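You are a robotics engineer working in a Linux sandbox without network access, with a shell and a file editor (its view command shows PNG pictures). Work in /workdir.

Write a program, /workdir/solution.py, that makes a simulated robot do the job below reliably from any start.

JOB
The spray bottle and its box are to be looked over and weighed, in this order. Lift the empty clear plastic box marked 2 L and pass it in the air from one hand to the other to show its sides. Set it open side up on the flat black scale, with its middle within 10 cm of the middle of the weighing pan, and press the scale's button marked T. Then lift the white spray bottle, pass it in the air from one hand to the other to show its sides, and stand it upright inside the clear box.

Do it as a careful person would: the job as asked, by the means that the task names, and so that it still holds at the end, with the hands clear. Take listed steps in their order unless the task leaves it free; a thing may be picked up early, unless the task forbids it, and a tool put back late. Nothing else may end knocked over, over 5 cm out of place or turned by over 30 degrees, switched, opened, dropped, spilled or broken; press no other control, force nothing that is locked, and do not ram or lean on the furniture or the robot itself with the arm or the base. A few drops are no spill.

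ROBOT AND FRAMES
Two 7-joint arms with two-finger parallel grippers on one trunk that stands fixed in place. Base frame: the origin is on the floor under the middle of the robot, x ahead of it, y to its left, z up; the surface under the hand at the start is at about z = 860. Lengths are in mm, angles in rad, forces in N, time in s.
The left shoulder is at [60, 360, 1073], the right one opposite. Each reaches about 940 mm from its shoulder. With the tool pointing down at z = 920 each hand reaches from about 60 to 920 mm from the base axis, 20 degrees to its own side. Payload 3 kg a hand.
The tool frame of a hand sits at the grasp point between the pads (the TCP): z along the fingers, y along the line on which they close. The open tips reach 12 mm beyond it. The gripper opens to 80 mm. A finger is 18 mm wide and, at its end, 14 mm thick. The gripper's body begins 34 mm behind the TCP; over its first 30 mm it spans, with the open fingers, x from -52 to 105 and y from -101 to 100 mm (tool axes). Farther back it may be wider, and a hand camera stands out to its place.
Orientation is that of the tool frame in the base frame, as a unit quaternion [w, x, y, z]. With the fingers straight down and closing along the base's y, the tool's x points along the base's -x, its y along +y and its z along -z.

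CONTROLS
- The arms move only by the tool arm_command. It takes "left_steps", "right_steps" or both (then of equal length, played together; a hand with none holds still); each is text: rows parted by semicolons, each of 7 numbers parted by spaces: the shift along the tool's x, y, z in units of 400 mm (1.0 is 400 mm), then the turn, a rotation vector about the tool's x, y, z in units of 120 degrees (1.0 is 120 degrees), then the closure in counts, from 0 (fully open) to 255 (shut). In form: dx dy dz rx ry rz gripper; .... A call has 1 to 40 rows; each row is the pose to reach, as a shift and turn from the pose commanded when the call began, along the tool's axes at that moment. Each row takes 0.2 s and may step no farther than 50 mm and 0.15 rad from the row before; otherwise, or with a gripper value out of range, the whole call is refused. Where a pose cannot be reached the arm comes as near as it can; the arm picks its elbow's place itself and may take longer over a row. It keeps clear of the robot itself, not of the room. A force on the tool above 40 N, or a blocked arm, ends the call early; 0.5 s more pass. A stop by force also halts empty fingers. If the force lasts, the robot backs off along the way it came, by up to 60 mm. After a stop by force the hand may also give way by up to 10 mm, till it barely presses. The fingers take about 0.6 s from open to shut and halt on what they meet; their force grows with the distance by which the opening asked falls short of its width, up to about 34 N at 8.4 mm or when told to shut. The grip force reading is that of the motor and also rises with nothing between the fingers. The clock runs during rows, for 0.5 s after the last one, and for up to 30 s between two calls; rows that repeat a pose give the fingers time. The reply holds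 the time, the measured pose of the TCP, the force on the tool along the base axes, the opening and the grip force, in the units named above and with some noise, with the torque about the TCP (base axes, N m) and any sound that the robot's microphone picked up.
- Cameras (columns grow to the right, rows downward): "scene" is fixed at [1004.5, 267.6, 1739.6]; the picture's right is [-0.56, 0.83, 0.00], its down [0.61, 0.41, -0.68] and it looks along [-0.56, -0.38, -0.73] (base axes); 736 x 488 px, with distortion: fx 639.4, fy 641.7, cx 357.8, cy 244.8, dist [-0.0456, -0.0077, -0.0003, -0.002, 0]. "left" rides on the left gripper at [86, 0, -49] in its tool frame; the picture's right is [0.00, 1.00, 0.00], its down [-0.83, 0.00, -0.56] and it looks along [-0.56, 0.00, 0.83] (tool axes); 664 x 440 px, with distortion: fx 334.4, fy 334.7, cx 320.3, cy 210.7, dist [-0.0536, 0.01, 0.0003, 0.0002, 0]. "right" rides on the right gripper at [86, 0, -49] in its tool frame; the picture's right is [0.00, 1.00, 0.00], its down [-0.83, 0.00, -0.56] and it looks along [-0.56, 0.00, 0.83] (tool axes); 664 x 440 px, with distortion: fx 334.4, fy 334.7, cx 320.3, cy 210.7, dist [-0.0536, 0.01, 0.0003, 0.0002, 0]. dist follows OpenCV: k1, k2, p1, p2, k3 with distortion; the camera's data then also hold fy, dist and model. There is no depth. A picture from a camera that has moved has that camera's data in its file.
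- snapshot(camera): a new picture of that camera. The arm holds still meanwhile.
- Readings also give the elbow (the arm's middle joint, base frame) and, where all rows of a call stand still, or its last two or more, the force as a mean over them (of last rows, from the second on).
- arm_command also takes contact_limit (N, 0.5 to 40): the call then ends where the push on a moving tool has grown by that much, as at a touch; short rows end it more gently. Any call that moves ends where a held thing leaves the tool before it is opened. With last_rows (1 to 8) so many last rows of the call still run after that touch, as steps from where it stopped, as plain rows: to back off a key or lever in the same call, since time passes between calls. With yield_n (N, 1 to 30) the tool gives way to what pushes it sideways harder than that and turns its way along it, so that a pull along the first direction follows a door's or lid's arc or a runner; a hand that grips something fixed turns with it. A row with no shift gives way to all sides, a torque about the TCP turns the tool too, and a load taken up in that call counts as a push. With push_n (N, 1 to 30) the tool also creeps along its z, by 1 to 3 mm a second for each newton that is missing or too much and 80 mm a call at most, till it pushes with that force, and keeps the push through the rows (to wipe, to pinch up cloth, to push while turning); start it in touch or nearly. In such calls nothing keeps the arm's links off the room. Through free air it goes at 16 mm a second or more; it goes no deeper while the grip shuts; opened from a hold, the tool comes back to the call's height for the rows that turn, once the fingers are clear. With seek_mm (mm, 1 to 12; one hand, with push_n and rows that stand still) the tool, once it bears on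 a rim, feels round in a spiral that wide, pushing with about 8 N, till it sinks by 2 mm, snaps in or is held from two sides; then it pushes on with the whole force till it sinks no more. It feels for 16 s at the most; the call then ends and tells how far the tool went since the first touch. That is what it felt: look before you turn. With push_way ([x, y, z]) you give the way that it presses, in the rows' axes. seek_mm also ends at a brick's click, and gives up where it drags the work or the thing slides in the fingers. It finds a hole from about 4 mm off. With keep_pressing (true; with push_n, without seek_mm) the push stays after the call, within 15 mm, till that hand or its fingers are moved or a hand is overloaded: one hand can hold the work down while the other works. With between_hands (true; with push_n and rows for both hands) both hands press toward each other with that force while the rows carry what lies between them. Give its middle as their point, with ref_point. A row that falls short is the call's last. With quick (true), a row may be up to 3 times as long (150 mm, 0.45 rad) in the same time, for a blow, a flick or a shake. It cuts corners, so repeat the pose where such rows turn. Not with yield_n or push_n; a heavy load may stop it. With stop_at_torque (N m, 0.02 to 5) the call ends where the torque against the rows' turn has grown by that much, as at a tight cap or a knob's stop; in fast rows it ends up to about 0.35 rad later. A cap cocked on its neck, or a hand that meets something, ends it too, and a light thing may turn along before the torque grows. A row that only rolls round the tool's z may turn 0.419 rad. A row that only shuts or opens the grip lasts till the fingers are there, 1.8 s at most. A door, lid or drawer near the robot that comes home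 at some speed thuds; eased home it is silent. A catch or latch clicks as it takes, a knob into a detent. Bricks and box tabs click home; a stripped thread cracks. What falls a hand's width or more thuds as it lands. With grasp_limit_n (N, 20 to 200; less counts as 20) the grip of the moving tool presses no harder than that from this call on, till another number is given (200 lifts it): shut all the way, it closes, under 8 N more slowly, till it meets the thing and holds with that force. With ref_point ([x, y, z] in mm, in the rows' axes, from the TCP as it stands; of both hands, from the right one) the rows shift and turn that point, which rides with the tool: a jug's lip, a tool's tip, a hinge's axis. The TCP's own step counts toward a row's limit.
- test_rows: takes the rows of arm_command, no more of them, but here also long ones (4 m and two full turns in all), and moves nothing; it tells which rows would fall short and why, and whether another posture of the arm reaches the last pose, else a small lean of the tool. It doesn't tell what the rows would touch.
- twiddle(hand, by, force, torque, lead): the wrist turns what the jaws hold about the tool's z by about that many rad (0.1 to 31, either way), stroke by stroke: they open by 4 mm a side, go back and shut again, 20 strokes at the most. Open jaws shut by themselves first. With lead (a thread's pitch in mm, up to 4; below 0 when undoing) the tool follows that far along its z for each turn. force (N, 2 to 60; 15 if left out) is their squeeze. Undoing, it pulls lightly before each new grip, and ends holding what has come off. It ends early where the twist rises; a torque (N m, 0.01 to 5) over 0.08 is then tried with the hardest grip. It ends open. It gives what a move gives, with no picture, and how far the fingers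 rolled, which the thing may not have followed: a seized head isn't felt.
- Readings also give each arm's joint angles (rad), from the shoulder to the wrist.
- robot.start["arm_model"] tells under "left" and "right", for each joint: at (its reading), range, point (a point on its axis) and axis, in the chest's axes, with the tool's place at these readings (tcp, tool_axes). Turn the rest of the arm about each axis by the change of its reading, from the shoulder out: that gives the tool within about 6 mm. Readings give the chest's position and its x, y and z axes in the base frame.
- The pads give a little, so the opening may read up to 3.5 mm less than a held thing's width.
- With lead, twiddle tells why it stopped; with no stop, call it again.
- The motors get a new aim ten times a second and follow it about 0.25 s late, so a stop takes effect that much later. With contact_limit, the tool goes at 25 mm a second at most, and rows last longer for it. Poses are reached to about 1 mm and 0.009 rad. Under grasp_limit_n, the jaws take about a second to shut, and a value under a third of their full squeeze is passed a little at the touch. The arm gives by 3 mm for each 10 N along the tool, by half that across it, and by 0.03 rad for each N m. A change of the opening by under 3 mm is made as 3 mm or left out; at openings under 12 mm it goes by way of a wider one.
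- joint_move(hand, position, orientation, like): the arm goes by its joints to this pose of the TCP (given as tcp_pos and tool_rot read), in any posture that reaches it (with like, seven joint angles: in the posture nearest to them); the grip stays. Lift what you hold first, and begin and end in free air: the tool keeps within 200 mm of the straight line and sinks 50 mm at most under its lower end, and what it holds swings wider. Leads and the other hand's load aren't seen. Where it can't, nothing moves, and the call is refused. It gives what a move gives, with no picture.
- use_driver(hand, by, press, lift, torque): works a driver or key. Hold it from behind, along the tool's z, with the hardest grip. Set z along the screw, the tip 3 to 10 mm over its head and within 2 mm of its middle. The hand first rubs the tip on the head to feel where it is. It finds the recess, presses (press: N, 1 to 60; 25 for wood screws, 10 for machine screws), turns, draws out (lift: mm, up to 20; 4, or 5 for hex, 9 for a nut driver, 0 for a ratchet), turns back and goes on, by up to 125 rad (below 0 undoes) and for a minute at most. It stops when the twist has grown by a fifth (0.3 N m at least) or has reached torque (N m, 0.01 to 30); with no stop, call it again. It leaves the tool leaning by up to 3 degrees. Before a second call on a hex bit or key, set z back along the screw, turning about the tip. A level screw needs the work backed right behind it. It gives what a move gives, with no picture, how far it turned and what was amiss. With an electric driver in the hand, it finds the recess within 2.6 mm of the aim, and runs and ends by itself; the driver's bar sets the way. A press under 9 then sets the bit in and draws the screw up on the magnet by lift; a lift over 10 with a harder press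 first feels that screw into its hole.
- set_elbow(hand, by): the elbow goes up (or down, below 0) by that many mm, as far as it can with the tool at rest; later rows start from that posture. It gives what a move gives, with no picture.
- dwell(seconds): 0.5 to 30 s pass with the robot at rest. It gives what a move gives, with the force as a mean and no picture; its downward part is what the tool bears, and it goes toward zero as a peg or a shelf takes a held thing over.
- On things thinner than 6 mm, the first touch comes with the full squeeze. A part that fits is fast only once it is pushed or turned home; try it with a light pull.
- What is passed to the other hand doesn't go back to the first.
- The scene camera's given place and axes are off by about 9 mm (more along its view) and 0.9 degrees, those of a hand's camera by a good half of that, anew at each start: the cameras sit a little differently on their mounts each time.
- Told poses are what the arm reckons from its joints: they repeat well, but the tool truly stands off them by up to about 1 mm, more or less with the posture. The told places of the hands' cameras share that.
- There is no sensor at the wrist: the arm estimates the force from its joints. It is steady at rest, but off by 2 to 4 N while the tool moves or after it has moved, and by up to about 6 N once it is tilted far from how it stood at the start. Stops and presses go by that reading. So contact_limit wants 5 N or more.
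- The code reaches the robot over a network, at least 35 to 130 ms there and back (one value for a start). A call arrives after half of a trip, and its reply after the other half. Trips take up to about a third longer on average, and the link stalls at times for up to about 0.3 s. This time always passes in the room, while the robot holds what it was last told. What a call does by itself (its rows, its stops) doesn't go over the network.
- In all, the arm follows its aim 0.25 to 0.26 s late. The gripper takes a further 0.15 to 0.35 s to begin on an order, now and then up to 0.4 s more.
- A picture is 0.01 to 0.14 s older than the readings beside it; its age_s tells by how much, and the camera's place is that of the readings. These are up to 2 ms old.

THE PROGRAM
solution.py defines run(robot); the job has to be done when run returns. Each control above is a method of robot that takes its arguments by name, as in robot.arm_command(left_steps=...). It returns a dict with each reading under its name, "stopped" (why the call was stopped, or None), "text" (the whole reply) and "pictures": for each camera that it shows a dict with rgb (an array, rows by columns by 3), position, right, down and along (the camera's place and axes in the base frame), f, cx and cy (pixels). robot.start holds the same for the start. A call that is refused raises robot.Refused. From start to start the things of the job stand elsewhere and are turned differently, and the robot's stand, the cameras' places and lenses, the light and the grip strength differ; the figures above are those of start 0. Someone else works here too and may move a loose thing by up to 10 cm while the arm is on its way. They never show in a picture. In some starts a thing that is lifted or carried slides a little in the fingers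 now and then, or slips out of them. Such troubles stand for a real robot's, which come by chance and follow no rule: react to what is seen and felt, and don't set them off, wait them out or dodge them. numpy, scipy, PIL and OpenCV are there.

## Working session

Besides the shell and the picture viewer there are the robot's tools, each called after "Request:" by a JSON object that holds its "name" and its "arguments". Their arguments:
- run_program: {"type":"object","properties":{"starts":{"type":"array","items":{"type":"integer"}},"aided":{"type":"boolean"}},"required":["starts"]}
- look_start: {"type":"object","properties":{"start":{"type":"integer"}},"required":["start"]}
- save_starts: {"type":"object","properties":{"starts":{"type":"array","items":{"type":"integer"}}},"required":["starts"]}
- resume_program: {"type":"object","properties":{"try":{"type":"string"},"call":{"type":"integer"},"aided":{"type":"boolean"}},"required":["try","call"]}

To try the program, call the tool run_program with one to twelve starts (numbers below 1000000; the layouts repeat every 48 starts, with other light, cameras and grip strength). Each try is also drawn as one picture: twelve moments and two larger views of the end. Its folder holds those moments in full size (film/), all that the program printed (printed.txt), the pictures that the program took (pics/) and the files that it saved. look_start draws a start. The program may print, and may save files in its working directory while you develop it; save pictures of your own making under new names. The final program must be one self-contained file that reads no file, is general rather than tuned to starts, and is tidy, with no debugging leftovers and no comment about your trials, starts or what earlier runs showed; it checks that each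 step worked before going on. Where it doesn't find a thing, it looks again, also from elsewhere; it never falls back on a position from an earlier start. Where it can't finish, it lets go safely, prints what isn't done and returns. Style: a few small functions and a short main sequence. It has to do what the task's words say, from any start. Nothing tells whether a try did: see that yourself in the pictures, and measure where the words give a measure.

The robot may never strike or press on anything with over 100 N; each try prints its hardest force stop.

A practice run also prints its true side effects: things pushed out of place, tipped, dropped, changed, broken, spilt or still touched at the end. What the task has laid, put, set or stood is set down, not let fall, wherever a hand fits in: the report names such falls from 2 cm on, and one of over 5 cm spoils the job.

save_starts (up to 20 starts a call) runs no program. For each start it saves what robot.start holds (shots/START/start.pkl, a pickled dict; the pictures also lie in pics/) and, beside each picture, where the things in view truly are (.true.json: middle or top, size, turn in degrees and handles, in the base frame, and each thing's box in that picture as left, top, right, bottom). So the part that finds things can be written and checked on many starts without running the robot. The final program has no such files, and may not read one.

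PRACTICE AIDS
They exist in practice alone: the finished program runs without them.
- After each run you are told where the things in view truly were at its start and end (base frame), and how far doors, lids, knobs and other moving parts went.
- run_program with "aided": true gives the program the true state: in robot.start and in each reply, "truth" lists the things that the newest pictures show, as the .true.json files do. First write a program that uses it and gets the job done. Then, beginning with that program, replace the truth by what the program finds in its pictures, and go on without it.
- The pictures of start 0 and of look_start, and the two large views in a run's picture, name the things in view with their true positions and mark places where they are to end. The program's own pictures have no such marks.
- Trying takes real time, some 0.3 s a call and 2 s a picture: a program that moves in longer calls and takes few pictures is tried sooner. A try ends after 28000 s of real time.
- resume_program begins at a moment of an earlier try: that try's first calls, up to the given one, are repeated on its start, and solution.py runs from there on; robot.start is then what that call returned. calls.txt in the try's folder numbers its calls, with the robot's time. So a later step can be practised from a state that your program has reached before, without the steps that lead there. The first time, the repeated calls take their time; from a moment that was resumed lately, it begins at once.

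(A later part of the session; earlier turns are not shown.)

Request:
{"name": "run_program", "arguments": {"starts": [47,24,10,6,33], "aided": true}}

```text
start 47: the program ran to its end; ended at 484 s after 231 calls; force stops 0; side effects: none; picture: runs/031_start47/film.png
truly, at the start (base frame, mm): finished parts box middle [418.0, 280.0, 901.0], turned -177.0 degrees; bench scale pan top [733.0, -150.0, 878.0], turned -90.0 degrees; bench scale tare button middle [629.0, -205.0, 879.0], slid to -0.0 (shut 0.0, open 2.0); spray bottle middle [365.0, 83.0, 995.0], turned -39.0 degrees; tray top [418.0, 280.0, 864.0], turned -177.0 degrees; spray bottle trigger middle [337.0, 106.0, 1085.0], turned to -0.0 degrees (shut 0.0, open 20.0); index card middle [630.0, 285.0, 861.0], turned -94.0 degrees; printed peg middle [620.0, 155.0, 875.0], turned -90.0 degrees; thick printed peg middle [605.0, 105.0, 875.0], turned -90.0 degrees; filament scrap middle [633.0, -278.0, 861.0], turned -60.0 degrees; print head middle [841.0, -451.0, 1080.0], slid to 90.0 (shut 0.0, open 100.0); bench scale middle [715.0, -150.0, 869.0], turned -90.0 degrees; index card middle [635.0, 435.0, 861.0], turned -87.0 degrees; printed base plate middle [735.0, 265.0, 866.0], turned -86.0 degrees; printer spool middle [908.0, -450.0, 1138.0], turned to -0.0 degrees (shut 0.0, open 360.0); printed hook middle [701.0, 121.0, 864.0], turned -65.0 degrees
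truly, at the end (base frame, mm): finished parts box middle [445.0, 27.0, 901.0], turned 90.0 degrees; bench scale pan top [733.0, -150.0, 878.0], turned -90.0 degrees; bench scale tare button middle [629.0, -205.0, 879.0], slid to -0.0 (shut 0.0, open 2.0); spray bottle middle [473.0, -552.0, 995.0], turned 70.0 degrees; tray top [445.0, 27.0, 864.0], turned 90.0 degrees; spray bottle trigger middle [460.0, -587.0, 1085.0], turned to -0.0 degrees (shut 0.0, open 20.0)
truly, parts that move: bench scale tare button slides from 0 (shut) to 2 (open) mm: -0 at the start, -0 to -0 on the way, -0 at the end; spray bottle trigger turns from 0 (shut) to 20 (open) degrees: -0 at the start, -0 to -0 on the way, -0 at the end; print head slides from 0 (shut) to 100 (open) mm: 90 at the start, 90 to 90 on the way, 90 at the end; printer spool turns from 0 (shut) to 360 (open) degrees: -0 at the start, -0 to -0 on the way, -0 at the end; printer file button slides from 0 (shut) to 2 (open) mm: -0 at the start, -0 to -0 on the way, -0 at the end; printer heat button slides from 0 (shut) to 2 (open) mm: -0 at the start, -0 to -0 on the way, -0 at the end; printer print button slides from 0 (shut) to 2 (open) mm: -0 at the start, -0 to -0 on the way, -0 at the end; printer power switch turns from -11 (shut) to 11 (open) degrees: -11 at the start, -11 to -11 on the way, -11 at the end

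start 24: the program ran to its end; ended at 473 s after 215 calls; force stops 0; side effects: none; picture: runs/031_start24/film.png
truly, at the start (base frame, mm): finished parts box middle [432.0, 231.0, 901.0], turned -171.0 degrees; bench scale pan top [733.0, -150.0, 878.0], turned -90.0 degrees; bench scale tare button middle [629.0, -205.0, 879.0], slid to -0.0 (shut 0.0, open 2.0); spray bottle middle [441.0, -152.0, 995.0], turned -55.0 degrees; tray top [432.0, 231.0, 864.0], turned -171.0 degrees; spray bottle trigger middle [420.0, -122.0, 1085.0], turned to -0.0 degrees (shut 0.0, open 20.0); filament scrap middle [633.0, -278.0, 861.0], turned -60.0 degrees; bench scale middle [715.0, -150.0, 869.0], turned -90.0 degrees; printed peg middle [620.0, 155.0, 875.0], turned -90.0 degrees; index card middle [630.0, 285.0, 861.0], turned -94.0 degrees; print head middle [841.0, -451.0, 1080.0], slid to 90.0 (shut 0.0, open 100.0); printer file button middle [702.0, -444.0, 889.0], slid to -0.0 (shut 0.0, open 2.0); thick printed peg middle [605.0, 105.0, 875.0], turned -90.0 degrees; printer heat button middle [702.0, -476.0, 889.0], slid to -0.0 (shut 0.0, open 2.0); filament scrap middle [809.0, -252.0, 861.0], turned 20.0 degrees; printed base plate middle [735.0, 265.0, 866.0], turned -86.0 degrees
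truly, at the end (base frame, mm): finished parts box middle [445.0, 32.0, 901.0], turned 90.0 degrees; bench scale pan top [733.0, -150.0, 878.0], turned -90.0 degrees; bench scale tare button middle [629.0, -205.0, 879.0], slid to -0.0 (shut 0.0, open 2.0); spray bottle middle [473.0, -553.0, 995.0], turned 70.0 degrees; tray top [445.0, 32.0, 864.0], turned 90.0 degrees; spray bottle trigger middle [461.0, -588.0, 1085.0], turned to -0.0 degrees (shut 0.0, open 20.0)
truly, parts that move: bench scale tare button slides from 0 (shut) to 2 (open) mm: -0 at the start, -0 to -0 on the way, -0 at the end; spray bottle trigger turns from 0 (shut) to 20 (open) degrees: -0 at the start, -0 to -0 on the way, -0 at the end; print head slides from 0 (shut) to 100 (open) mm: 90 at the start, 90 to 90 on the way, 90 at the end; printer file button slides from 0 (shut) to 2 (open) mm: -0 at the start, -0 to -0 on the way, -0 at the end; printer heat button slides from 0 (shut) to 2 (open) mm: -0 at the start, -0 to -0 on the way, -0 at the end; printer spool turns from 0 (shut) to 360 (open) degrees: -0 at the start, -0 to -0 on the way, -0 at the end; printer power switch turns from -11 (shut) to 11 (open) degrees: -11 at the start, -11 to -11 on the way, -11 at the end; printer print button slides from 0 (shut) to 2 (open) mm: -0 at the start, -0 to -0 on the way, -0 at the end

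start 10: the program ran to its end; ended at 467 s after 220 calls; force stops 0; side effects: none; picture: runs/031_start10/film.png
truly, at the start (base frame, mm): finished parts box middle [430.0, 308.0, 901.0], turned 56.0 degrees; bench scale pan top [733.0, -150.0, 878.0], turned -90.0 degrees; bench scale tare button middle [629.0, -205.0, 879.0], slid to -0.0 (shut 0.0, open 2.0); spray bottle middle [419.0, -247.0, 995.0], turned -2.0 degrees; tray top [430.0, 308.0, 864.0], turned 56.0 degrees; spray bottle trigger middle [383.0, -246.0, 1085.0], turned to -0.0 degrees (shut 0.0, open 20.0); printed peg middle [620.0, 155.0, 875.0], turned -90.0 degrees; index card middle [630.0, 285.0, 861.0], turned -94.0 degrees; thick printed peg middle [605.0, 105.0, 875.0], turned -90.0 degrees; filament scrap middle [633.0, -278.0, 861.0], turned -60.0 degrees; printed base plate middle [735.0, 265.0, 866.0], turned -86.0 degrees; printed hook middle [701.0, 121.0, 864.0], turned -65.0 degrees; printed hook middle [631.0, 34.0, 864.0], turned -140.0 degrees; bench scale middle [715.0, -150.0, 869.0], turned -90.0 degrees; index card middle [635.0, 435.0, 861.0], turned -87.0 degrees; printer file button middle [702.0, -444.0, 889.0], slid to -0.0 (shut 0.0, open 2.0)
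truly, at the end (base frame, mm): finished parts box middle [443.0, 31.0, 901.0], turned 90.0 degrees; bench scale pan top [733.0, -150.0, 878.0], turned -90.0 degrees; bench scale tare button middle [629.0, -205.0, 879.0], slid to -0.0 (shut 0.0, open 2.0); spray bottle middle [473.0, -555.0, 995.0], turned 70.0 degrees; tray top [443.0, 31.0, 864.0], turned 90.0 degrees; spray bottle trigger middle [460.0, -590.0, 1085.0], turned to -0.0 degrees (shut 0.0, open 20.0)
truly, parts that move: bench scale tare button slides from 0 (shut) to 2 (open) mm: -0 at the start, -0 to -0 on the way, -0 at the end; spray bottle trigger turns from 0 (shut) to 20 (open) degrees: -0 at the start, -0 to -0 on the way, -0 at the end; printer file button slides from 0 (shut) to 2 (open) mm: -0 at the start, -0 to -0 on the way, -0 at the end; print head slides from 0 (shut) to 100 (open) mm: 90 at the start, 90 to 90 on the way, 90 at the end; printer heat button slides from 0 (shut) to 2 (open) mm: -0 at the start, -0 to -0 on the way, -0 at the end; printer print button slides from 0 (shut) to 2 (open) mm: -0 at the start, -0 to -0 on the way, -0 at the end; printer spool turns from 0 (shut) to 360 (open) degrees: -0 at the start, -0 to -0 on the way, -0 at the end; printer power switch turns from -11 (shut) to 11 (open) degrees: -11 at the start, -11 to -11 on the way, -11 at the end

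start 6: the program ran to its end; ended at 488 s after 226 calls; force stops 0; side effects: none; picture: runs/031_start6/film.png
truly, at the start (base frame, mm): finished parts box middle [453.0, -48.0, 901.0], turned 91.0 degrees; bench scale pan top [733.0, -150.0, 878.0], turned -90.0 degrees; bench scale tare button middle [629.0, -205.0, 879.0], slid to -0.0 (shut 0.0, open 2.0); spray bottle middle [378.0, -325.0, 995.0], turned 180.0 degrees; tray top [453.0, -48.0, 864.0], turned 91.0 degrees; spray bottle trigger middle [415.0, -325.0, 1085.0], turned to -0.0 degrees (shut 0.0, open 20.0); thick printed peg middle [605.0, 105.0, 875.0], turned -90.0 degrees; printer file button middle [702.0, -444.0, 889.0], slid to -0.0 (shut 0.0, open 2.0); printed peg middle [620.0, 155.0, 875.0], turned -90.0 degrees; printer heat button middle [702.0, -476.0, 889.0], slid to -0.0 (shut 0.0, open 2.0); filament scrap middle [633.0, -278.0, 861.0], turned -60.0 degrees; printer print button middle [702.0, -508.0, 889.0], slid to -0.0 (shut 0.0, open 2.0); printed hook middle [631.0, 34.0, 864.0], turned -140.0 degrees; printer power switch middle [701.0, -548.0, 888.0], turned to -11.0 degrees (shut -11.0, open 11.0); print head middle [841.0, -451.0, 1080.0], slid to 90.0 (shut 0.0, open 100.0); printed hook middle [701.0, 121.0, 864.0], turned -65.0 degrees
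truly, at the end (base frame, mm): finished parts box middle [442.0, 28.0, 901.0], turned 90.0 degrees; bench scale pan top [733.0, -150.0, 878.0], turned -90.0 degrees; bench scale tare button middle [629.0, -205.0, 879.0], slid to -0.0 (shut 0.0, open 2.0); spray bottle middle [469.0, -553.0, 995.0], turned 70.0 degrees; tray top [442.0, 28.0, 864.0], turned 90.0 degrees; spray bottle trigger middle [457.0, -588.0, 1085.0], turned to -0.0 degrees (shut 0.0, open 20.0)
truly, parts that move: bench scale tare button slides from 0 (shut) to 2 (open) mm: -0 at the start, -0 to -0 on the way, -0 at the end; spray bottle trigger turns from 0 (shut) to 20 (open) degrees: -0 at the start, -0 to -0 on the way, -0 at the end; printer file button slides from 0 (shut) to 2 (open) mm: -0 at the start, -0 to -0 on the way, -0 at the end; printer heat button slides from 0 (shut) to 2 (open) mm: -0 at the start, -0 to -0 on the way, -0 at the end; printer print button slides from 0 (shut) to 2 (open) mm: -0 at the start, -0 to -0 on the way, -0 at the end; printer power switch turns from -11 (shut) to 11 (open) degrees: -11 at the start, -11 to -11 on the way, -11 at the end; print head slides from 0 (shut) to 100 (open) mm: 90 at the start, 90 to 90 on the way, 90 at the end; print bed slides from -32 (shut) to 32 (open) mm: 0 at the start, 0 to 0 on the way, 0 at the end

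start 33: the program ran to its end; ended at 470 s after 224 calls; force stops 0; side effects: none; picture: runs/031_start33/film.png
truly, at the start (base frame, mm): finished parts box middle [399.0, 329.0, 901.0], turned 102.0 degrees; bench scale pan top [733.0, -150.0, 878.0], turned -90.0 degrees; bench scale tare button middle [629.0, -205.0, 879.0], slid to -0.0 (shut 0.0, open 2.0); spray bottle middle [517.0, -198.0, 995.0], turned 171.0 degrees; tray top [399.0, 329.0, 864.0], turned 102.0 degrees; spray bottle trigger middle [554.0, -204.0, 1085.0], turned to -0.0 degrees (shut 0.0, open 20.0); printed peg middle [620.0, 155.0, 875.0], turned -90.0 degrees; thick printed peg middle [605.0, 105.0, 875.0], turned -90.0 degrees; index card middle [630.0, 285.0, 861.0], turned -94.0 degrees; filament scrap middle [633.0, -278.0, 861.0], turned -60.0 degrees; printed hook middle [701.0, 121.0, 864.0], turned -65.0 degrees; printed hook middle [631.0, 34.0, 864.0], turned -140.0 degrees; printed base plate middle [735.0, 265.0, 866.0], turned -86.0 degrees; bench scale middle [715.0, -150.0, 869.0], turned -90.0 degrees; printed test cube middle [710.0, 15.0, 870.0], turned -75.0 degrees; index card middle [635.0, 435.0, 861.0], turned -87.0 degrees
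truly, at the end (base frame, mm): finished parts box middle [444.0, 29.0, 901.0], turned 90.0 degrees; bench scale pan top [733.0, -150.0, 878.0], turned -90.0 degrees; bench scale tare button middle [629.0, -205.0, 879.0], slid to -0.0 (shut 0.0, open 2.0); spray bottle middle [474.0, -552.0, 995.0], turned 70.0 degrees; tray top [444.0, 29.0, 864.0], turned 90.0 degrees; spray bottle trigger middle [462.0, -586.0, 1085.0], turned to -0.0 degrees (shut 0.0, open 20.0)
truly, parts that move: bench scale tare button slides from 0 (shut) to 2 (open) mm: -0 at the start, -0 to -0 on the way, -0 at the end; spray bottle trigger turns from 0 (shut) to 20 (open) degrees: -0 at the start, -0 to -0 on the way, -0 at the end; printer file button slides from 0 (shut) to 2 (open) mm: -0 at the start, -0 to -0 on the way, -0 at the end; print head slides from 0 (shut) to 100 (open) mm: 90 at the start, 90 to 90 on the way, 90 at the end; printer spool turns from 0 (shut) to 360 (open) degrees: -0 at the start, -0 to -0 on the way, -0 at the end; print bed slides from -32 (shut) to 32 (open) mm: 0 at the start, 0 to 0 on the way, 0 at the end; printer carriage slides from -55 (shut) to 30 (open) mm: 0 at the start, 0 to 0 on the way, 0 at the end; printer power switch turns from -11 (shut) to 11 (open) degrees: -11 at the start, -11 to -11 on the way, -11 at the end
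```

```bash
cd /workdir; ls runs | tail -15; grep -H Trouble runs/031_*/printed.txt | head -60
```

```text
024_start79
024_start80
024_start81
024_start82
025_start93
026_start93
027_start93
028_start93
029_start93
030_start93
031_start10
031_start24
031_start33
031_start47
031_start6
runs/031_start10/printed.txt:Trouble while trying to pass the box from the left hand to the right: the right hand did not get to its place
runs/031_start10/printed.txt:Trouble while trying to pass the box from the left hand to the right: the right hand did not get to its place
runs/031_start10/printed.txt:Trouble while trying to pass the box from the left hand to the right: the right hand did not get to its place
runs/031_start10/printed.txt:Trouble while trying to pass the box from the left hand to the right: the right hand did not get to its place
runs/031_start10/printed.txt:Trouble while trying to pass the box from the left hand to the right: the right hand did not get to its place
runs/031_start10/printed.txt:Trouble while trying to pass the box from the left hand to the right: the right hand did not get to its place
runs/031_start10/printed.txt:Trouble while trying to pass the box from the left hand to the right: the right hand did not get to its place
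runs/031_start10/printed.txt:Trouble while trying to pass the box from the left hand to the right: the right hand did not get to its place
runs/031_start24/printed.txt:Trouble while trying to pass the box from the left hand to the right: the right hand did not get to its place
runs/031_start24/printed.txt:Trouble while trying to pass the box from the left hand to the right: the right hand did not get to its place
runs/031_start24/printed.txt:Trouble while trying to pass the box from the left hand to the right: the right hand did not get to its place
runs/031_start24/printed.txt:Trouble while trying to pass the box from the left hand to the right: the right hand did not get to its place
runs/031_start24/printed.txt:Trouble while trying to pass the box from the left hand to the right: the right hand did not get to its place
runs/031_start24/printed.txt:Trouble while trying to pass the box from the left hand to the right: the right hand did not get to its place
runs/031_start24/printed.txt:Trouble while trying to pass the box from the left hand to the right: the right hand did not get to its place
runs/031_start24/printed.txt:Trouble while trying to pass the box from the left hand to the right: the box has tipped in the left hand
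runs/031_start33/printed.txt:Trouble while trying to pass the box from the left hand to the right: the right hand did not get to its place
runs/031_start33/printed.txt:Trouble while trying to pass the box from the left hand to the right: the right hand did not get to its place
runs/031_start33/printed.txt:Trouble while trying to pass the box from the left hand to the right: the right hand did not get to its place
runs/031_start33/printed.txt:Trouble while trying to pass the box from the left hand to the right: the right hand did not get to its place
runs/031_start33/printed.txt:Trouble while trying to pass the box from the left hand to the right: the right hand did not get to its place
runs/031_start33/printed.txt:Trouble while trying to pass the box from the left hand to the right: the right hand did not get to its place
runs/031_start33/printed.txt:Trouble while trying to pass the box from the left hand to the right: the right hand did not get to its place
runs/031_start33/printed.txt:Trouble while trying to pass the box from the left hand to the right: the right hand did not get to its place
runs/031_start47/printed.txt:Trouble while trying to pass the box from the left hand to the right: the right hand did not get to its place
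runs/031_start47/printed.txt:Trouble while trying to pass the box from the left hand to the right: the right hand did not get to its place
runs/031_start47/printed.txt:Trouble while trying to pass the box from the left hand to the right: the right hand did not get to its place
runs/031_start47/printed.txt:Trouble while trying to pass the box from the left hand to the right: the right hand did not get to its place
runs/031_start47/printed.txt:Trouble while trying to pass the box from the left hand to the right: the right hand did not get to its place
runs/031_start47/printed.txt:Trouble while trying to pass the box from the left hand to the right: the right hand did not get to its place
runs/031_start47/printed.txt:Trouble while trying to pass the box from the left hand to the right: the right hand did not get to its place
runs/031_start47/printed.txt:Trouble while trying to pass the box from the left hand to the right: the right hand did not get to its place
runs/031_start6/printed.txt:Trouble while trying to pass the box from the left hand to the right: the right hand did not get to its place
runs/031_start6/printed.txt:Trouble while trying to pass the box from the left hand to the right: the right hand did not get to its place
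runs/031_start6/printed.txt:Trouble while trying to pass the box from the left hand to the right: the right hand did not get to its place
runs/031_start6/printed.txt:Trouble while trying to pass the box from the left hand to the right: the right hand did not get to its place
runs/031_start6/printed.txt:Trouble while trying to pass the box from the left hand to the right: the right hand did not get to its place
runs/031_start6/printed.txt:Trouble while trying to pass the box from the left hand to the right: the right hand did not get to its place
runs/031_start6/printed.txt:Trouble while trying to pass the box from the left hand to the right: the right hand did not get to its place
runs/031_start6/printed.txt:Trouble while trying to pass the box from the left hand to the right: the right hand did not get to its place
```

```bash
cd /workdir; sed -n 1,420p dev/main.py
```

```text
"""Pass the clear box from hand to hand, tare it on the scale, then pass the spray bottle and stand it in the box.

Poses are 4x4 matrices in the base frame, lengths are in mm and headings in degrees.
"""
from collections import namedtuple
from itertools import combinations

import cv2
import numpy as np
from numpy.linalg import inv, norm
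from scipy.ndimage import gaussian_filter1d
from scipy.optimize import least_squares
from scipy.spatial.transform import Rotation

HANDS = ("left", "right")
OTHER = {"left": "right", "right": "left"}
SIDE = {"left": 1, "right": -1}
TABLE = 860.0
TRAVEL = 1270.0         # height at which a hand clears everything on the table
LOW = 45                # height at which things are carried over the bare table
PAN, BOX_FLOOR = 18, 4  # heights over the foot of the scale and of the box
REACH = 60              # pixels searched on either side of an expected edge
SEEN = 0.33             # edge support from which an outline counts as found


class Trouble(Exception):
    """A step did not work out and has to be tried again."""


# ---------------------------------------------------------------- geometry

def frame(point=(0, 0, 0), turn=(0, 0, 0)):
    """Pose from a point and a rotation vector."""
    pose = np.eye(4)
    pose[:3, :3], pose[:3, 3] = Rotation.from_rotvec(np.radians(turn)).as_matrix(), point
    return pose


def level(point, yaw=0):
    return frame(point, (0, 0, yaw))


def tool(point, yaw=0, lean=0, roll=0):
    """Hand pose with the fingers down, then leaning toward the heading yaw and rolled sideways."""
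    return level(point, yaw) @ frame(turn=(0, -lean, 0)) @ frame(turn=(roll, 0, 0)) @ frame(turn=(0, 180, 0))


def place(pose, points):
    return np.asarray(points, float) @ pose[:3, :3].T + pose[:3, 3]


def raised(pose, by):
    return frame((0, 0, by)) @ pose


def backed(pose, by):
    return pose @ frame((0, 0, -by))


def turn_of(pose):
    return np.degrees(Rotation.from_matrix(pose[:3, :3]).as_rotvec())


def heading(vector):
    return np.degrees(np.arctan2(vector[1], vector[0]))


def wrap(angle):
    return (angle + 180) % 360 - 180


def near(a, b, mm, degrees):
    return norm(a[:3, 3] - b[:3, 3]) < mm and norm(turn_of(inv(a) @ b)) < degrees


def facing(box, yaw):
    """Of the two equal poses of the box, the one whose long axis points nearer to yaw."""
    return box if abs(wrap(heading(box[:, 0]) - yaw)) <= 90 else box @ level((0, 0, 0), 180)


def viewpoint(point, yaw, pitch, distance):
    """Hand pose whose camera looks at a point along the heading yaw, pitched down."""
    return tool(point, yaw, 56 - pitch) @ frame((0.56 * distance - 86, 0, 49 - 0.83 * distance))


def wrist(hand, pose):
    """Heading of a hand pose, unwrapped about the middle of the wrist's range, and its offset from that middle."""
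    middle = heading(pose[:2, 3] - (60, 360 * SIDE[hand])) - 45 * SIDE[hand]
    offset = wrap(heading(pose[:, 1]) - 90 - middle)
    return middle + offset, offset


def between(hand, a, b, share):
    """Pose on the way from a to b, turning the way round that the wrist allows."""
    u, v = wrist(hand, a)[0], wrist(hand, b)[0]
    lean_a, lean_b = inv(level(a[:3, 3], u)) @ a, inv(level(b[:3, 3], v)) @ b
    point = a[:3, 3] + (b[:3, 3] - a[:3, 3]) * share
    return level(point, u + (v - u) * share) @ lean_a @ frame(turn=turn_of(inv(lean_a) @ lean_b) * share)


# ---------------------------------------------------------------- the things

def slab(half_x, half_y, radius, heights, x=0, y=0):
    """Corners of a rounded rectangle at each of the heights."""
    arc = np.radians(np.concatenate([np.linspace(a, a + 90, 5) for a in (0, 90, 180, 270)]))
    signs = np.repeat([(1, 1), (-1, 1), (-1, -1), (1, -1)], 5, axis=0)
    outline = signs * (half_x - radius, half_y - radius) + radius * np.c_[np.cos(arc), np.sin(arc)] + (x, y)
    return np.vstack([np.c_[outline, np.full(20, z)] for z in heights])


def prism(profile, half_y):
    return np.array([(x, y, z) for x, z in profile for y in (-half_y, half_y)], float)


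def ring(half_x, half_y, radius, height, x=0):
    """Evenly spaced points round a rounded rectangle."""
    corners = slab(half_x, half_y, radius, [height, height], x)[:21]
    along = np.r_[0, np.cumsum(norm(np.diff(corners, axis=0), axis=1))]
    return np.column_stack([np.interp(np.arange(0, along[-1], 14), along, c) for c in corners.T])


# Weights on the logarithms of red, green and blue by which a part stands out from what is round it.
PALE, TEAL, DARK, LIGHT = (-0.5, 0, 1.5), (-1, 0.5, 0.5), (-1, 0, 0), (0, 1, 0)

# parts: convex pieces with their colours. probes: (cue, points at one height, weight) for the coarse search,
# which tries the yaws. floors: the heights at which it can come to stand.
Thing = namedtuple("Thing", "name parts probes yaws floors")
BOX = Thing("box",
            [(slab(126, 85, 48, [74, 82]), PALE), (np.vstack([slab(99, 61, 30, [1]), slab(114, 74, 36, [74])]), PALE),
             (slab(116, 46, 7, [27, 74]), PALE)],
            [("pale", ring(121, 81, 42, 82), 1), ("pale", ring(128, 88, 48, 82), -1)],
            range(0, 180, 4), (TABLE, TABLE + PAN))
SCALE = Thing("scale",  # the origin lies under the middle of the pan
              [(np.vstack([slab(106.5, 80.5, 20, [7], -19.5), slab(109.5, 83.5, 20, [PAN], -19.5)]), DARK),
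               (slab(12.5, 30.3, 1, [PAN], -103.5), LIGHT)],
              [("dark", ring(105.5, 79.5, 16, PAN, -19.5), 1), ("dark", ring(113.5, 87.5, 24, PAN, -19.5), -1),
               ("dark", ring(9, 27, 2, PAN, -103.5), -0.5)],
              range(0, 360, 4), (TABLE,))
BOTTLE = Thing("bottle",  # x points along the nozzle
               [(np.vstack([slab(52, 29, 28, [3, 95]), slab(46, 26, 25, [118]), slab(18, 16, 16, [170])]), PALE),
                (slab(14, 14, 14, [170, 207]), PALE), (slab(16, 16, 16, [207, 226]), TEAL),
                (prism([(-35, 238), (-30, 257), (-22, 265), (45, 269), (47, 249), (15, 238), (-15, 236)], 11), PALE),
                (prism([(-35, 238), (-37, 228), (-33, 225), (-15, 236)], 11), PALE),
                (slab(6, 7.5, 2, [252, 267], 53), TEAL)],
               [("teal", [(0, 0, 216)], 0.6), ("teal", [(53, 0, 260)], 0.6), ("teal", [(41, 0, 225)], 0.2),
                ("white", [(x, 0, 258) for x in (-20, 0, 20, 38)], 0.4), ("white", [(0, 0, 185)], 0.1),
                ("white", [(-20, 0, 135), (20, 0, 135)], 0.2)],
               range(0, 360, 8), (TABLE, TABLE + PAN + BOX_FLOOR))
BUTTON = (-104, -55, 21)

# pose: the hand in the thing's frame. widths: the openings that a good hold gives.
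# play: how far the thing may shift along and turn about the hand's axes while it is held.
Grasp = namedtuple("Grasp", "thing pose widths play")
WALL, HEAD = ((1.2, 9), (5, 2, 5, 2, 3, 2)), ((19, 29), (4, 0.7, 4, 0.3, 3, 0.3))
# The box is held under the rim of its long walls, the bottle by its head, from which it hangs steadily.
NEAR_WALL = Grasp(BOX, tool((-35, 70, 57), 0, 0, -12), *WALL)
FAR_WALL = Grasp(BOX, tool((35, -70, 57), 180, 0, -12), *WALL)
HEAD_TOP = [Grasp(BOTTLE, tool((0, 0, 246), yaw), *HEAD) for yaw in (0, 180)]
HEAD_FRONT = Grasp(BOTTLE, tool((19, 0, 251), 180, 25), *HEAD)
HEAD_BACK = Grasp(BOTTLE, tool((-17, 0, 249), 0, 70), *HEAD)


# ---------------------------------------------------------------- seeing

def sample(image, pixels, mode=cv2.INTER_LINEAR):
    return cv2.remap(image, np.float32(pixels), None, mode)


def table_grid(cell, height=TABLE):
    x, y = np.mgrid[250:1020:cell, -820:700:cell]
    return np.dstack([x, y, np.full(x.shape, height)])


class View:
    """A picture of a hand camera, with the hand's own fingers masked out."""

    def __init__(self, hand, picture, tcp, opening, mount):
        self.hand, self.tcp, self.opening, self.told = hand, tcp, opening, np.eye(4)
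        self.told[:3] = np.column_stack([picture[key] for key in ("right", "down", "along", "position")])
        self.lens = (picture["f"], picture["fy"]), (picture["cx"], picture["cy"]), picture["dist"]
        self.log = cv2.GaussianBlur(np.log(np.float32(picture["rgb"]) + 20), (0, 0), 0.8)
        self.seat(mount)

    def seat(self, mount):
        """Apply the correction for how the camera sits on its mount."""
        self.pose, self.clear = self.told @ mount, np.ones(self.log.shape[:2], np.float32)
        half = self.opening / 2
        finger = np.vstack([slab(11, 10, 1, [14], y=half + 8), slab(13, 24, 1, [-34], y=half + 22)])
        for side in (1, -1):
            self.hide(place(self.tcp, finger * (1, side, 1)))

    def hide(self, points):
        cv2.fillConvexPoly(self.clear, cv2.convexHull(np.int32(self.project(points))), 0)

    def project(self, points):
        focal, centre, dist = self.lens
        local = place(inv(self.pose), points)
        flat = np.clip(local[..., :2] / np.maximum(local[..., 2:], 1e-3), -1.6, 1.6)
        r2 = (flat ** 2).sum(-1, keepdims=True)
        return np.float32(flat * (1 + dist[0] * r2 + dist[1] * r2 ** 2) * focal + centre)

    def cue(self, name):
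        """Map of a colour, or of the inner (+) and outer (-) sides of pale or dark edges."""
        red, green, blue = self.log.transpose(2, 0, 1)
        if name == "teal":
            found = np.clip(np.minimum(green - red, blue - red + 0.1) * 5 - 0.75, 0, 1) * (abs(blue - green) < 0.35)
        elif name == "white":
            found = np.clip((blue - red + 0.35) * 6, 0, 1) * np.clip((red - 4.3) * 3, 0, 1) - 0.3
        else:
            shade = self.log @ np.float32(PALE if name == "pale" else DARK)
            found = np.tanh((shade - cv2.GaussianBlur(shade, (0, 0), 5)) * 12)
        return np.float32(found * self.clear)


def table_texture(view, grid):
    """The table top as if seen from straight above, and where the view covers it."""
    pixels = view.project(grid)
    grey = sample(view.log.mean(2), pixels)
    covered = cv2.erode(np.uint8(sample(view.clear, pixels) > 0.99), np.ones((41, 41), np.uint8))
    return cv2.GaussianBlur(grey, (0, 0), 0.7) - cv2.GaussianBlur(grey, (0, 0), 6), covered


def matches(first, second):
    """Pairs of cells at which two table textures show the same mark."""
    shared = np.pad((first[1] & second[1])[45:-45, 45:-45], 45)
    corners = cv2.goodFeaturesToTrack(np.clip(first[0], -0.1, 0.1), 250, 0.002, 14, mask=shared, blockSize=9)
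    pairs = []
    for col, row in [] if corners is None else np.int32(corners[:, 0]):
        patch, area = first[0][row - 14:row + 15, col - 14:col + 15], second[0][row - 44:row + 45, col - 44:col + 45]
        score = cv2.matchTemplate(area, patch, cv2.TM_CCOEFF_NORMED)
        i, j = np.unravel_index(score.argmax(), score.shape)
        if score[i, j] > 0.7 and 0 < i < 60 and 0 < j < 60:
            cuts = score[i - 1:i + 2, j], score[i, j - 1:j + 2]
            fine = [(c - a) / (4 * b - 2 * a - 2 * c + 1e-9) for a, b, c in cuts]
            pairs.append([(row, col, 0), (row + i - 30 + fine[0], col + j - 30 + fine[1], 0)])
    return np.reshape(pairs, (-1, 2, 3))


def calibrate(views):
    """Mount corrections of both cameras that make all views agree about the marks on the table."""
    grid = table_grid(1)
    textures = {view: table_texture(view, grid) for view in views}
    pairs = []
    for both in combinations(views, 2):
        marks = matches(*map(textures.get, both)) + grid[0, 0]
        pairs.append([(view, place(inv(view.pose), marks[:, k])) for k, view in enumerate(both)])

    def mounts(x):
        return {hand: frame(part[:3], part[3:]) for hand, part in zip(HANDS, x.reshape(2, 6))}

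    def misses(x):
        out, mount = [x / np.tile([12, 12, 12, 1, 1, 1], 2)], mounts(x)
        for pair in pairs:
            spots, slopes = [], []
            for view, rays in pair:
                camera = view.told @ mount[view.hand]
                rays = rays @ camera[:3, :3].T
                slopes.append((rays[:, 0] + 1j * rays[:, 1]) / rays[:, 2])
                spots.append(complex(*camera[:2, 3]) + slopes[-1] * (TABLE - camera[2, 3]))
            # A mark above the table misses only along the parallax, so its miss across it still counts.
            miss = (spots[0] - spots[1]) * np.exp(-1j * np.angle(slopes[0] - slopes[1]))
            out += [miss.real, miss.imag]
        return np.concatenate(out)

    x = np.zeros(12)
    for scale, loss in ((6, "cauchy"), (3, "cauchy"), (1.5, "cauchy"), (0.7, "arctan")):
        x = least_squares(misses, x, loss=loss, f_scale=scale).x
    if np.mean(abs(misses(x)) < 0.5) < 0.2:
        raise Trouble("the cameras disagree about the table")
    return mounts(x)


def candidates(views, thing, height, cell=3):
    """The likeliest poses of a thing that stands at the given height."""
    cues = {name: [view.cue(name) for view in views] for name in {probe[0] for probe in thing.probes}}
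    layers = []
    for name, points, weight in thing.probes:
        grid = table_grid(cell, height + points[0][2])
        layer = sum(sample(cue, view.project(grid)) for view, cue in zip(views, cues[name]))
        layers += [(layer * weight / len(points), point) for point in points]
    peaks = []
    for yaw in thing.yaws:
        turn = level((0, 0, 0), yaw)[:2, :3] / cell
        score = sum(np.roll(layer, -np.int32(np.round(turn @ point)), (0, 1)) for layer, point in layers)
        peaks.append((score.max(), level((*grid.reshape(-1, 3)[score.argmax(), :2], height), yaw)))
    poses = []
    for _, pose in sorted(peaks, key=lambda peak: -peak[0]):
        if not any(near(pose, other, 20, 14) for other in poses):
            poses.append(pose)
    return poses[:4]


def edges(view, parts, pose):
    """How outline points shift with the pose, the edge strength along their normals, and the share in view."""
    labels, rows = np.zeros_like(view.clear), []
    far_first = sorted(parts, key=lambda p: (p[1] != DARK, -norm(place(pose, p[0].mean(0)) - view.pose[:3, 3])))
    for label, (corners, colour) in enumerate(far_first, 1):
        pixels = view.project(place(pose, corners))
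        hull = cv2.convexHull(pixels, returnPoints=False)[:, 0]
        cv2.fillConvexPoly(labels, np.int32(np.round(pixels[hull])), label)
        for a, b in zip(hull, np.roll(hull, -1)):
            du, dv = pixels[b] - pixels[a]
            length = np.hypot(du, dv)
            count = int(length / (3 if colour == TEAL else 6) + 0.6)
            spots = [corners[a] + (corners[b] - corners[a]) * (i + 0.5) / count for i in range(count)]
            rows += [(*spot, dv / length, -du / length, label, *colour) for spot in spots]
    if not rows:
        return np.zeros((0, 6)), np.zeros((0, 2 * REACH + 1)), 0
    points, normals, label, colour = np.split(np.array(rows), [3, 5, 6], axis=1)
    pixels = view.project(place(pose, points))
    lines = pixels[:, None] + normals[:, None] * np.arange(-REACH - 1, REACH + 2)[:, None]
    inner, outer = sample(labels, lines[:, [REACH - 1, REACH + 3]], cv2.INTER_NEAREST).T
    clear = sample(view.clear, lines) > 0.99
    visible = (inner == label[:, 0]) & ((outer == 0) | (colour != PALE).any(1)) & clear[:, REACH + 1]
    shade = (sample(view.log, lines) * colour[:, None]).sum(2)
    strength = np.tanh(8 * np.maximum(shade[:, :-2] - shade[:, 2:], 0)) * clear[:, :-2] * clear[:, 2:]
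    shifts = [((view.project(place(pose @ frame(d[:3], d[3:]), points)) - pixels) * normals).sum(1) for d in np.eye(6)]
    return np.column_stack(shifts)[visible], strength[visible], clear[:, REACH + 1].mean()


def support(strength):
    """How much stronger the edges are on an outline than beside it."""
    on, *beside = (strength[:, REACH + k - 2:REACH + k + 3].max(1).mean() for k in (0, -24, -16, -9, 9, 16, 24))
    return on - np.mean(beside)


def fit(views, thing, pose, spread=(9, 9, 0, 0, 0, 8), about=None):
    """Lay a thing's outline on the edges in the views; gives its pose, its support, and that in the fullest view.

    spread is how far it may have shifted along and turned about the axes of the frame about.
    """
    about = pose if about is None else about
    own = inv(about) @ pose
    parts = [(place(own, corners), colour) for corners, colour in thing.parts]
    random, spread = np.random.default_rng(0), np.add(spread, 1e-4)
    scatter, moved = np.diag(spread ** 2), np.zeros(6)
    for blur in (7, 6, 5, 4, 3, 2.5, 2, 1.5, 1, 1, 1):
        found = [edges(view, parts, about) for view in views]
        shifts, strength = (np.vstack([each[k] for each in found]) for k in (0, 1))
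        if len(shifts) < 45:
            return pose, 0, 0
        soft = gaussian_filter1d(strength, blur) * max(1, blur / 1.5)
        tries = random.multivariate_normal(np.zeros(6), scatter, 1500)
        columns = np.clip(np.int32(np.round(tries @ shifts.T)) + REACH, 0, 2 * REACH)
        score = soft[np.arange(len(soft)), columns].mean(1) - 0.003 * (((moved + tries) / spread) ** 2).sum(1)
        best = tries[np.argsort(-score)[:50]]
        step = best.mean(0)
        scatter, moved = 1.8 * np.cov(best.T) + np.outer(step, step) / 2, moved + step
        about = about @ frame(step[:3], step[3:])
    return about @ own, support(strength), max(support(rows) * share ** 2 for _, rows, share in found if len(rows))


def lies_at(views, thing, known):
    """The refined pose of a thing if the views show it about where it was known, else None."""
    pose, backing, _ = fit(views, thing, known)
    return pose if backing > SEEN and near(pose, known, 14, 10) else None


def detect(views, thing, heights):
    """The pose of a standing thing anywhere in the views, or None."""
    fits = [fit(views, thing, pose) for height in heights if views for pose in candidates(views, thing, height)]
    pose, overall, fullest = max(fits, key=lambda f: f[1] + f[2], default=(None, 0, 0))
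    return pose if overall > SEEN + 0.05 and fullest > SEEN + 0.12 else None


def bare_spot(views, wish):
    """The place near the wished one where the table is most evenly coloured."""
    disc = np.vstack([ring(r, r, r, 0) for r in range(10, 100, 15)])

    def clutter(spot):
        seen = [(view, view.project(spot + disc[None])) for view in views]
        spreads = [np.std(sample(view.log, pixels) @ PALE) for view, pixels in seen if sample(view.clear, pixels).all()]
        return min(spreads, default=0.3) + norm(spot - wish) / 500

    return min((wish + (x, y, 0) for x in (-40, 0, 40) for y in (-80, -40, 0, 40, 80)), key=clutter)


def shows_weight(view, scale):
    """Whether the display has a figure in its first place, which is blank at zero."""
    face = np.array([[(x, y, PAN) for y in range(-25, 26)] for x in range(-112, -94)])
    shade = sample(view.log, view.project(place(scale, face)))[..., 1]
    return np.percentile(shade, 80) - np.percentile(shade[:, -7:], 15) > 0.15


# ---------------------------------------------------------------- moving

class Rig:
    """The robot, with what is known about the things and the job."""

    def __init__(self, robot):
        self.robot, self.state = robot, dict(robot.start)
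        self.aim = {hand: self.tcp(hand) for hand in HANDS}
        self.closure = dict.fromkeys(HANDS, 0)
        self.mount = dict.fromkeys(HANDS, np.eye(4))
        self.held = {}   # hand -> Grasp
        self.hold = {}   # hand -> its pose in the frame of the held thing, as last seen
        self.width = {}  # hand -> its opening when it took hold
        self.at = {}     # name of a thing -> where it last stood
        self.aside = {}  # hand -> a place within its reach where the bottle is out of the way
        self.lost = []   # things that slipped out and have to be looked for
        self.done = set()

    def tcp(self, hand):
        pose = frame(self.state[hand + "_tcp_pos"])
        pose[:3, :3] = Rotation.from_quat(np.roll(self.state[hand + "_tool_rot"], -1)).as_matrix()
        return pose

    def carried(self, hand):
        return self.tcp(hand) @ inv(self.hold[hand])

    def view(self, hand):
        picture = self.robot.snapshot(camera=hand)["pictures"][hand]
        return View(hand, picture, self.tcp(hand), self.state[hand + "_opening"], self.mount[hand])

    def send(self, paths, **options):
        """Play hand poses as rows; tells whether they ran to their end."""
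        for hand, path in paths.items():
            steps = [inv(self.aim[hand]) @ pose for pose in path]
            rows = [" ".join(f"{v:.5f}" for v in (*step[:3, 3] / 400, *turn_of(step) / 120)) for step in steps]
            options[hand + "_steps"] = ";".join(f"{row} {self.closure[hand]}" for row in rows)
```

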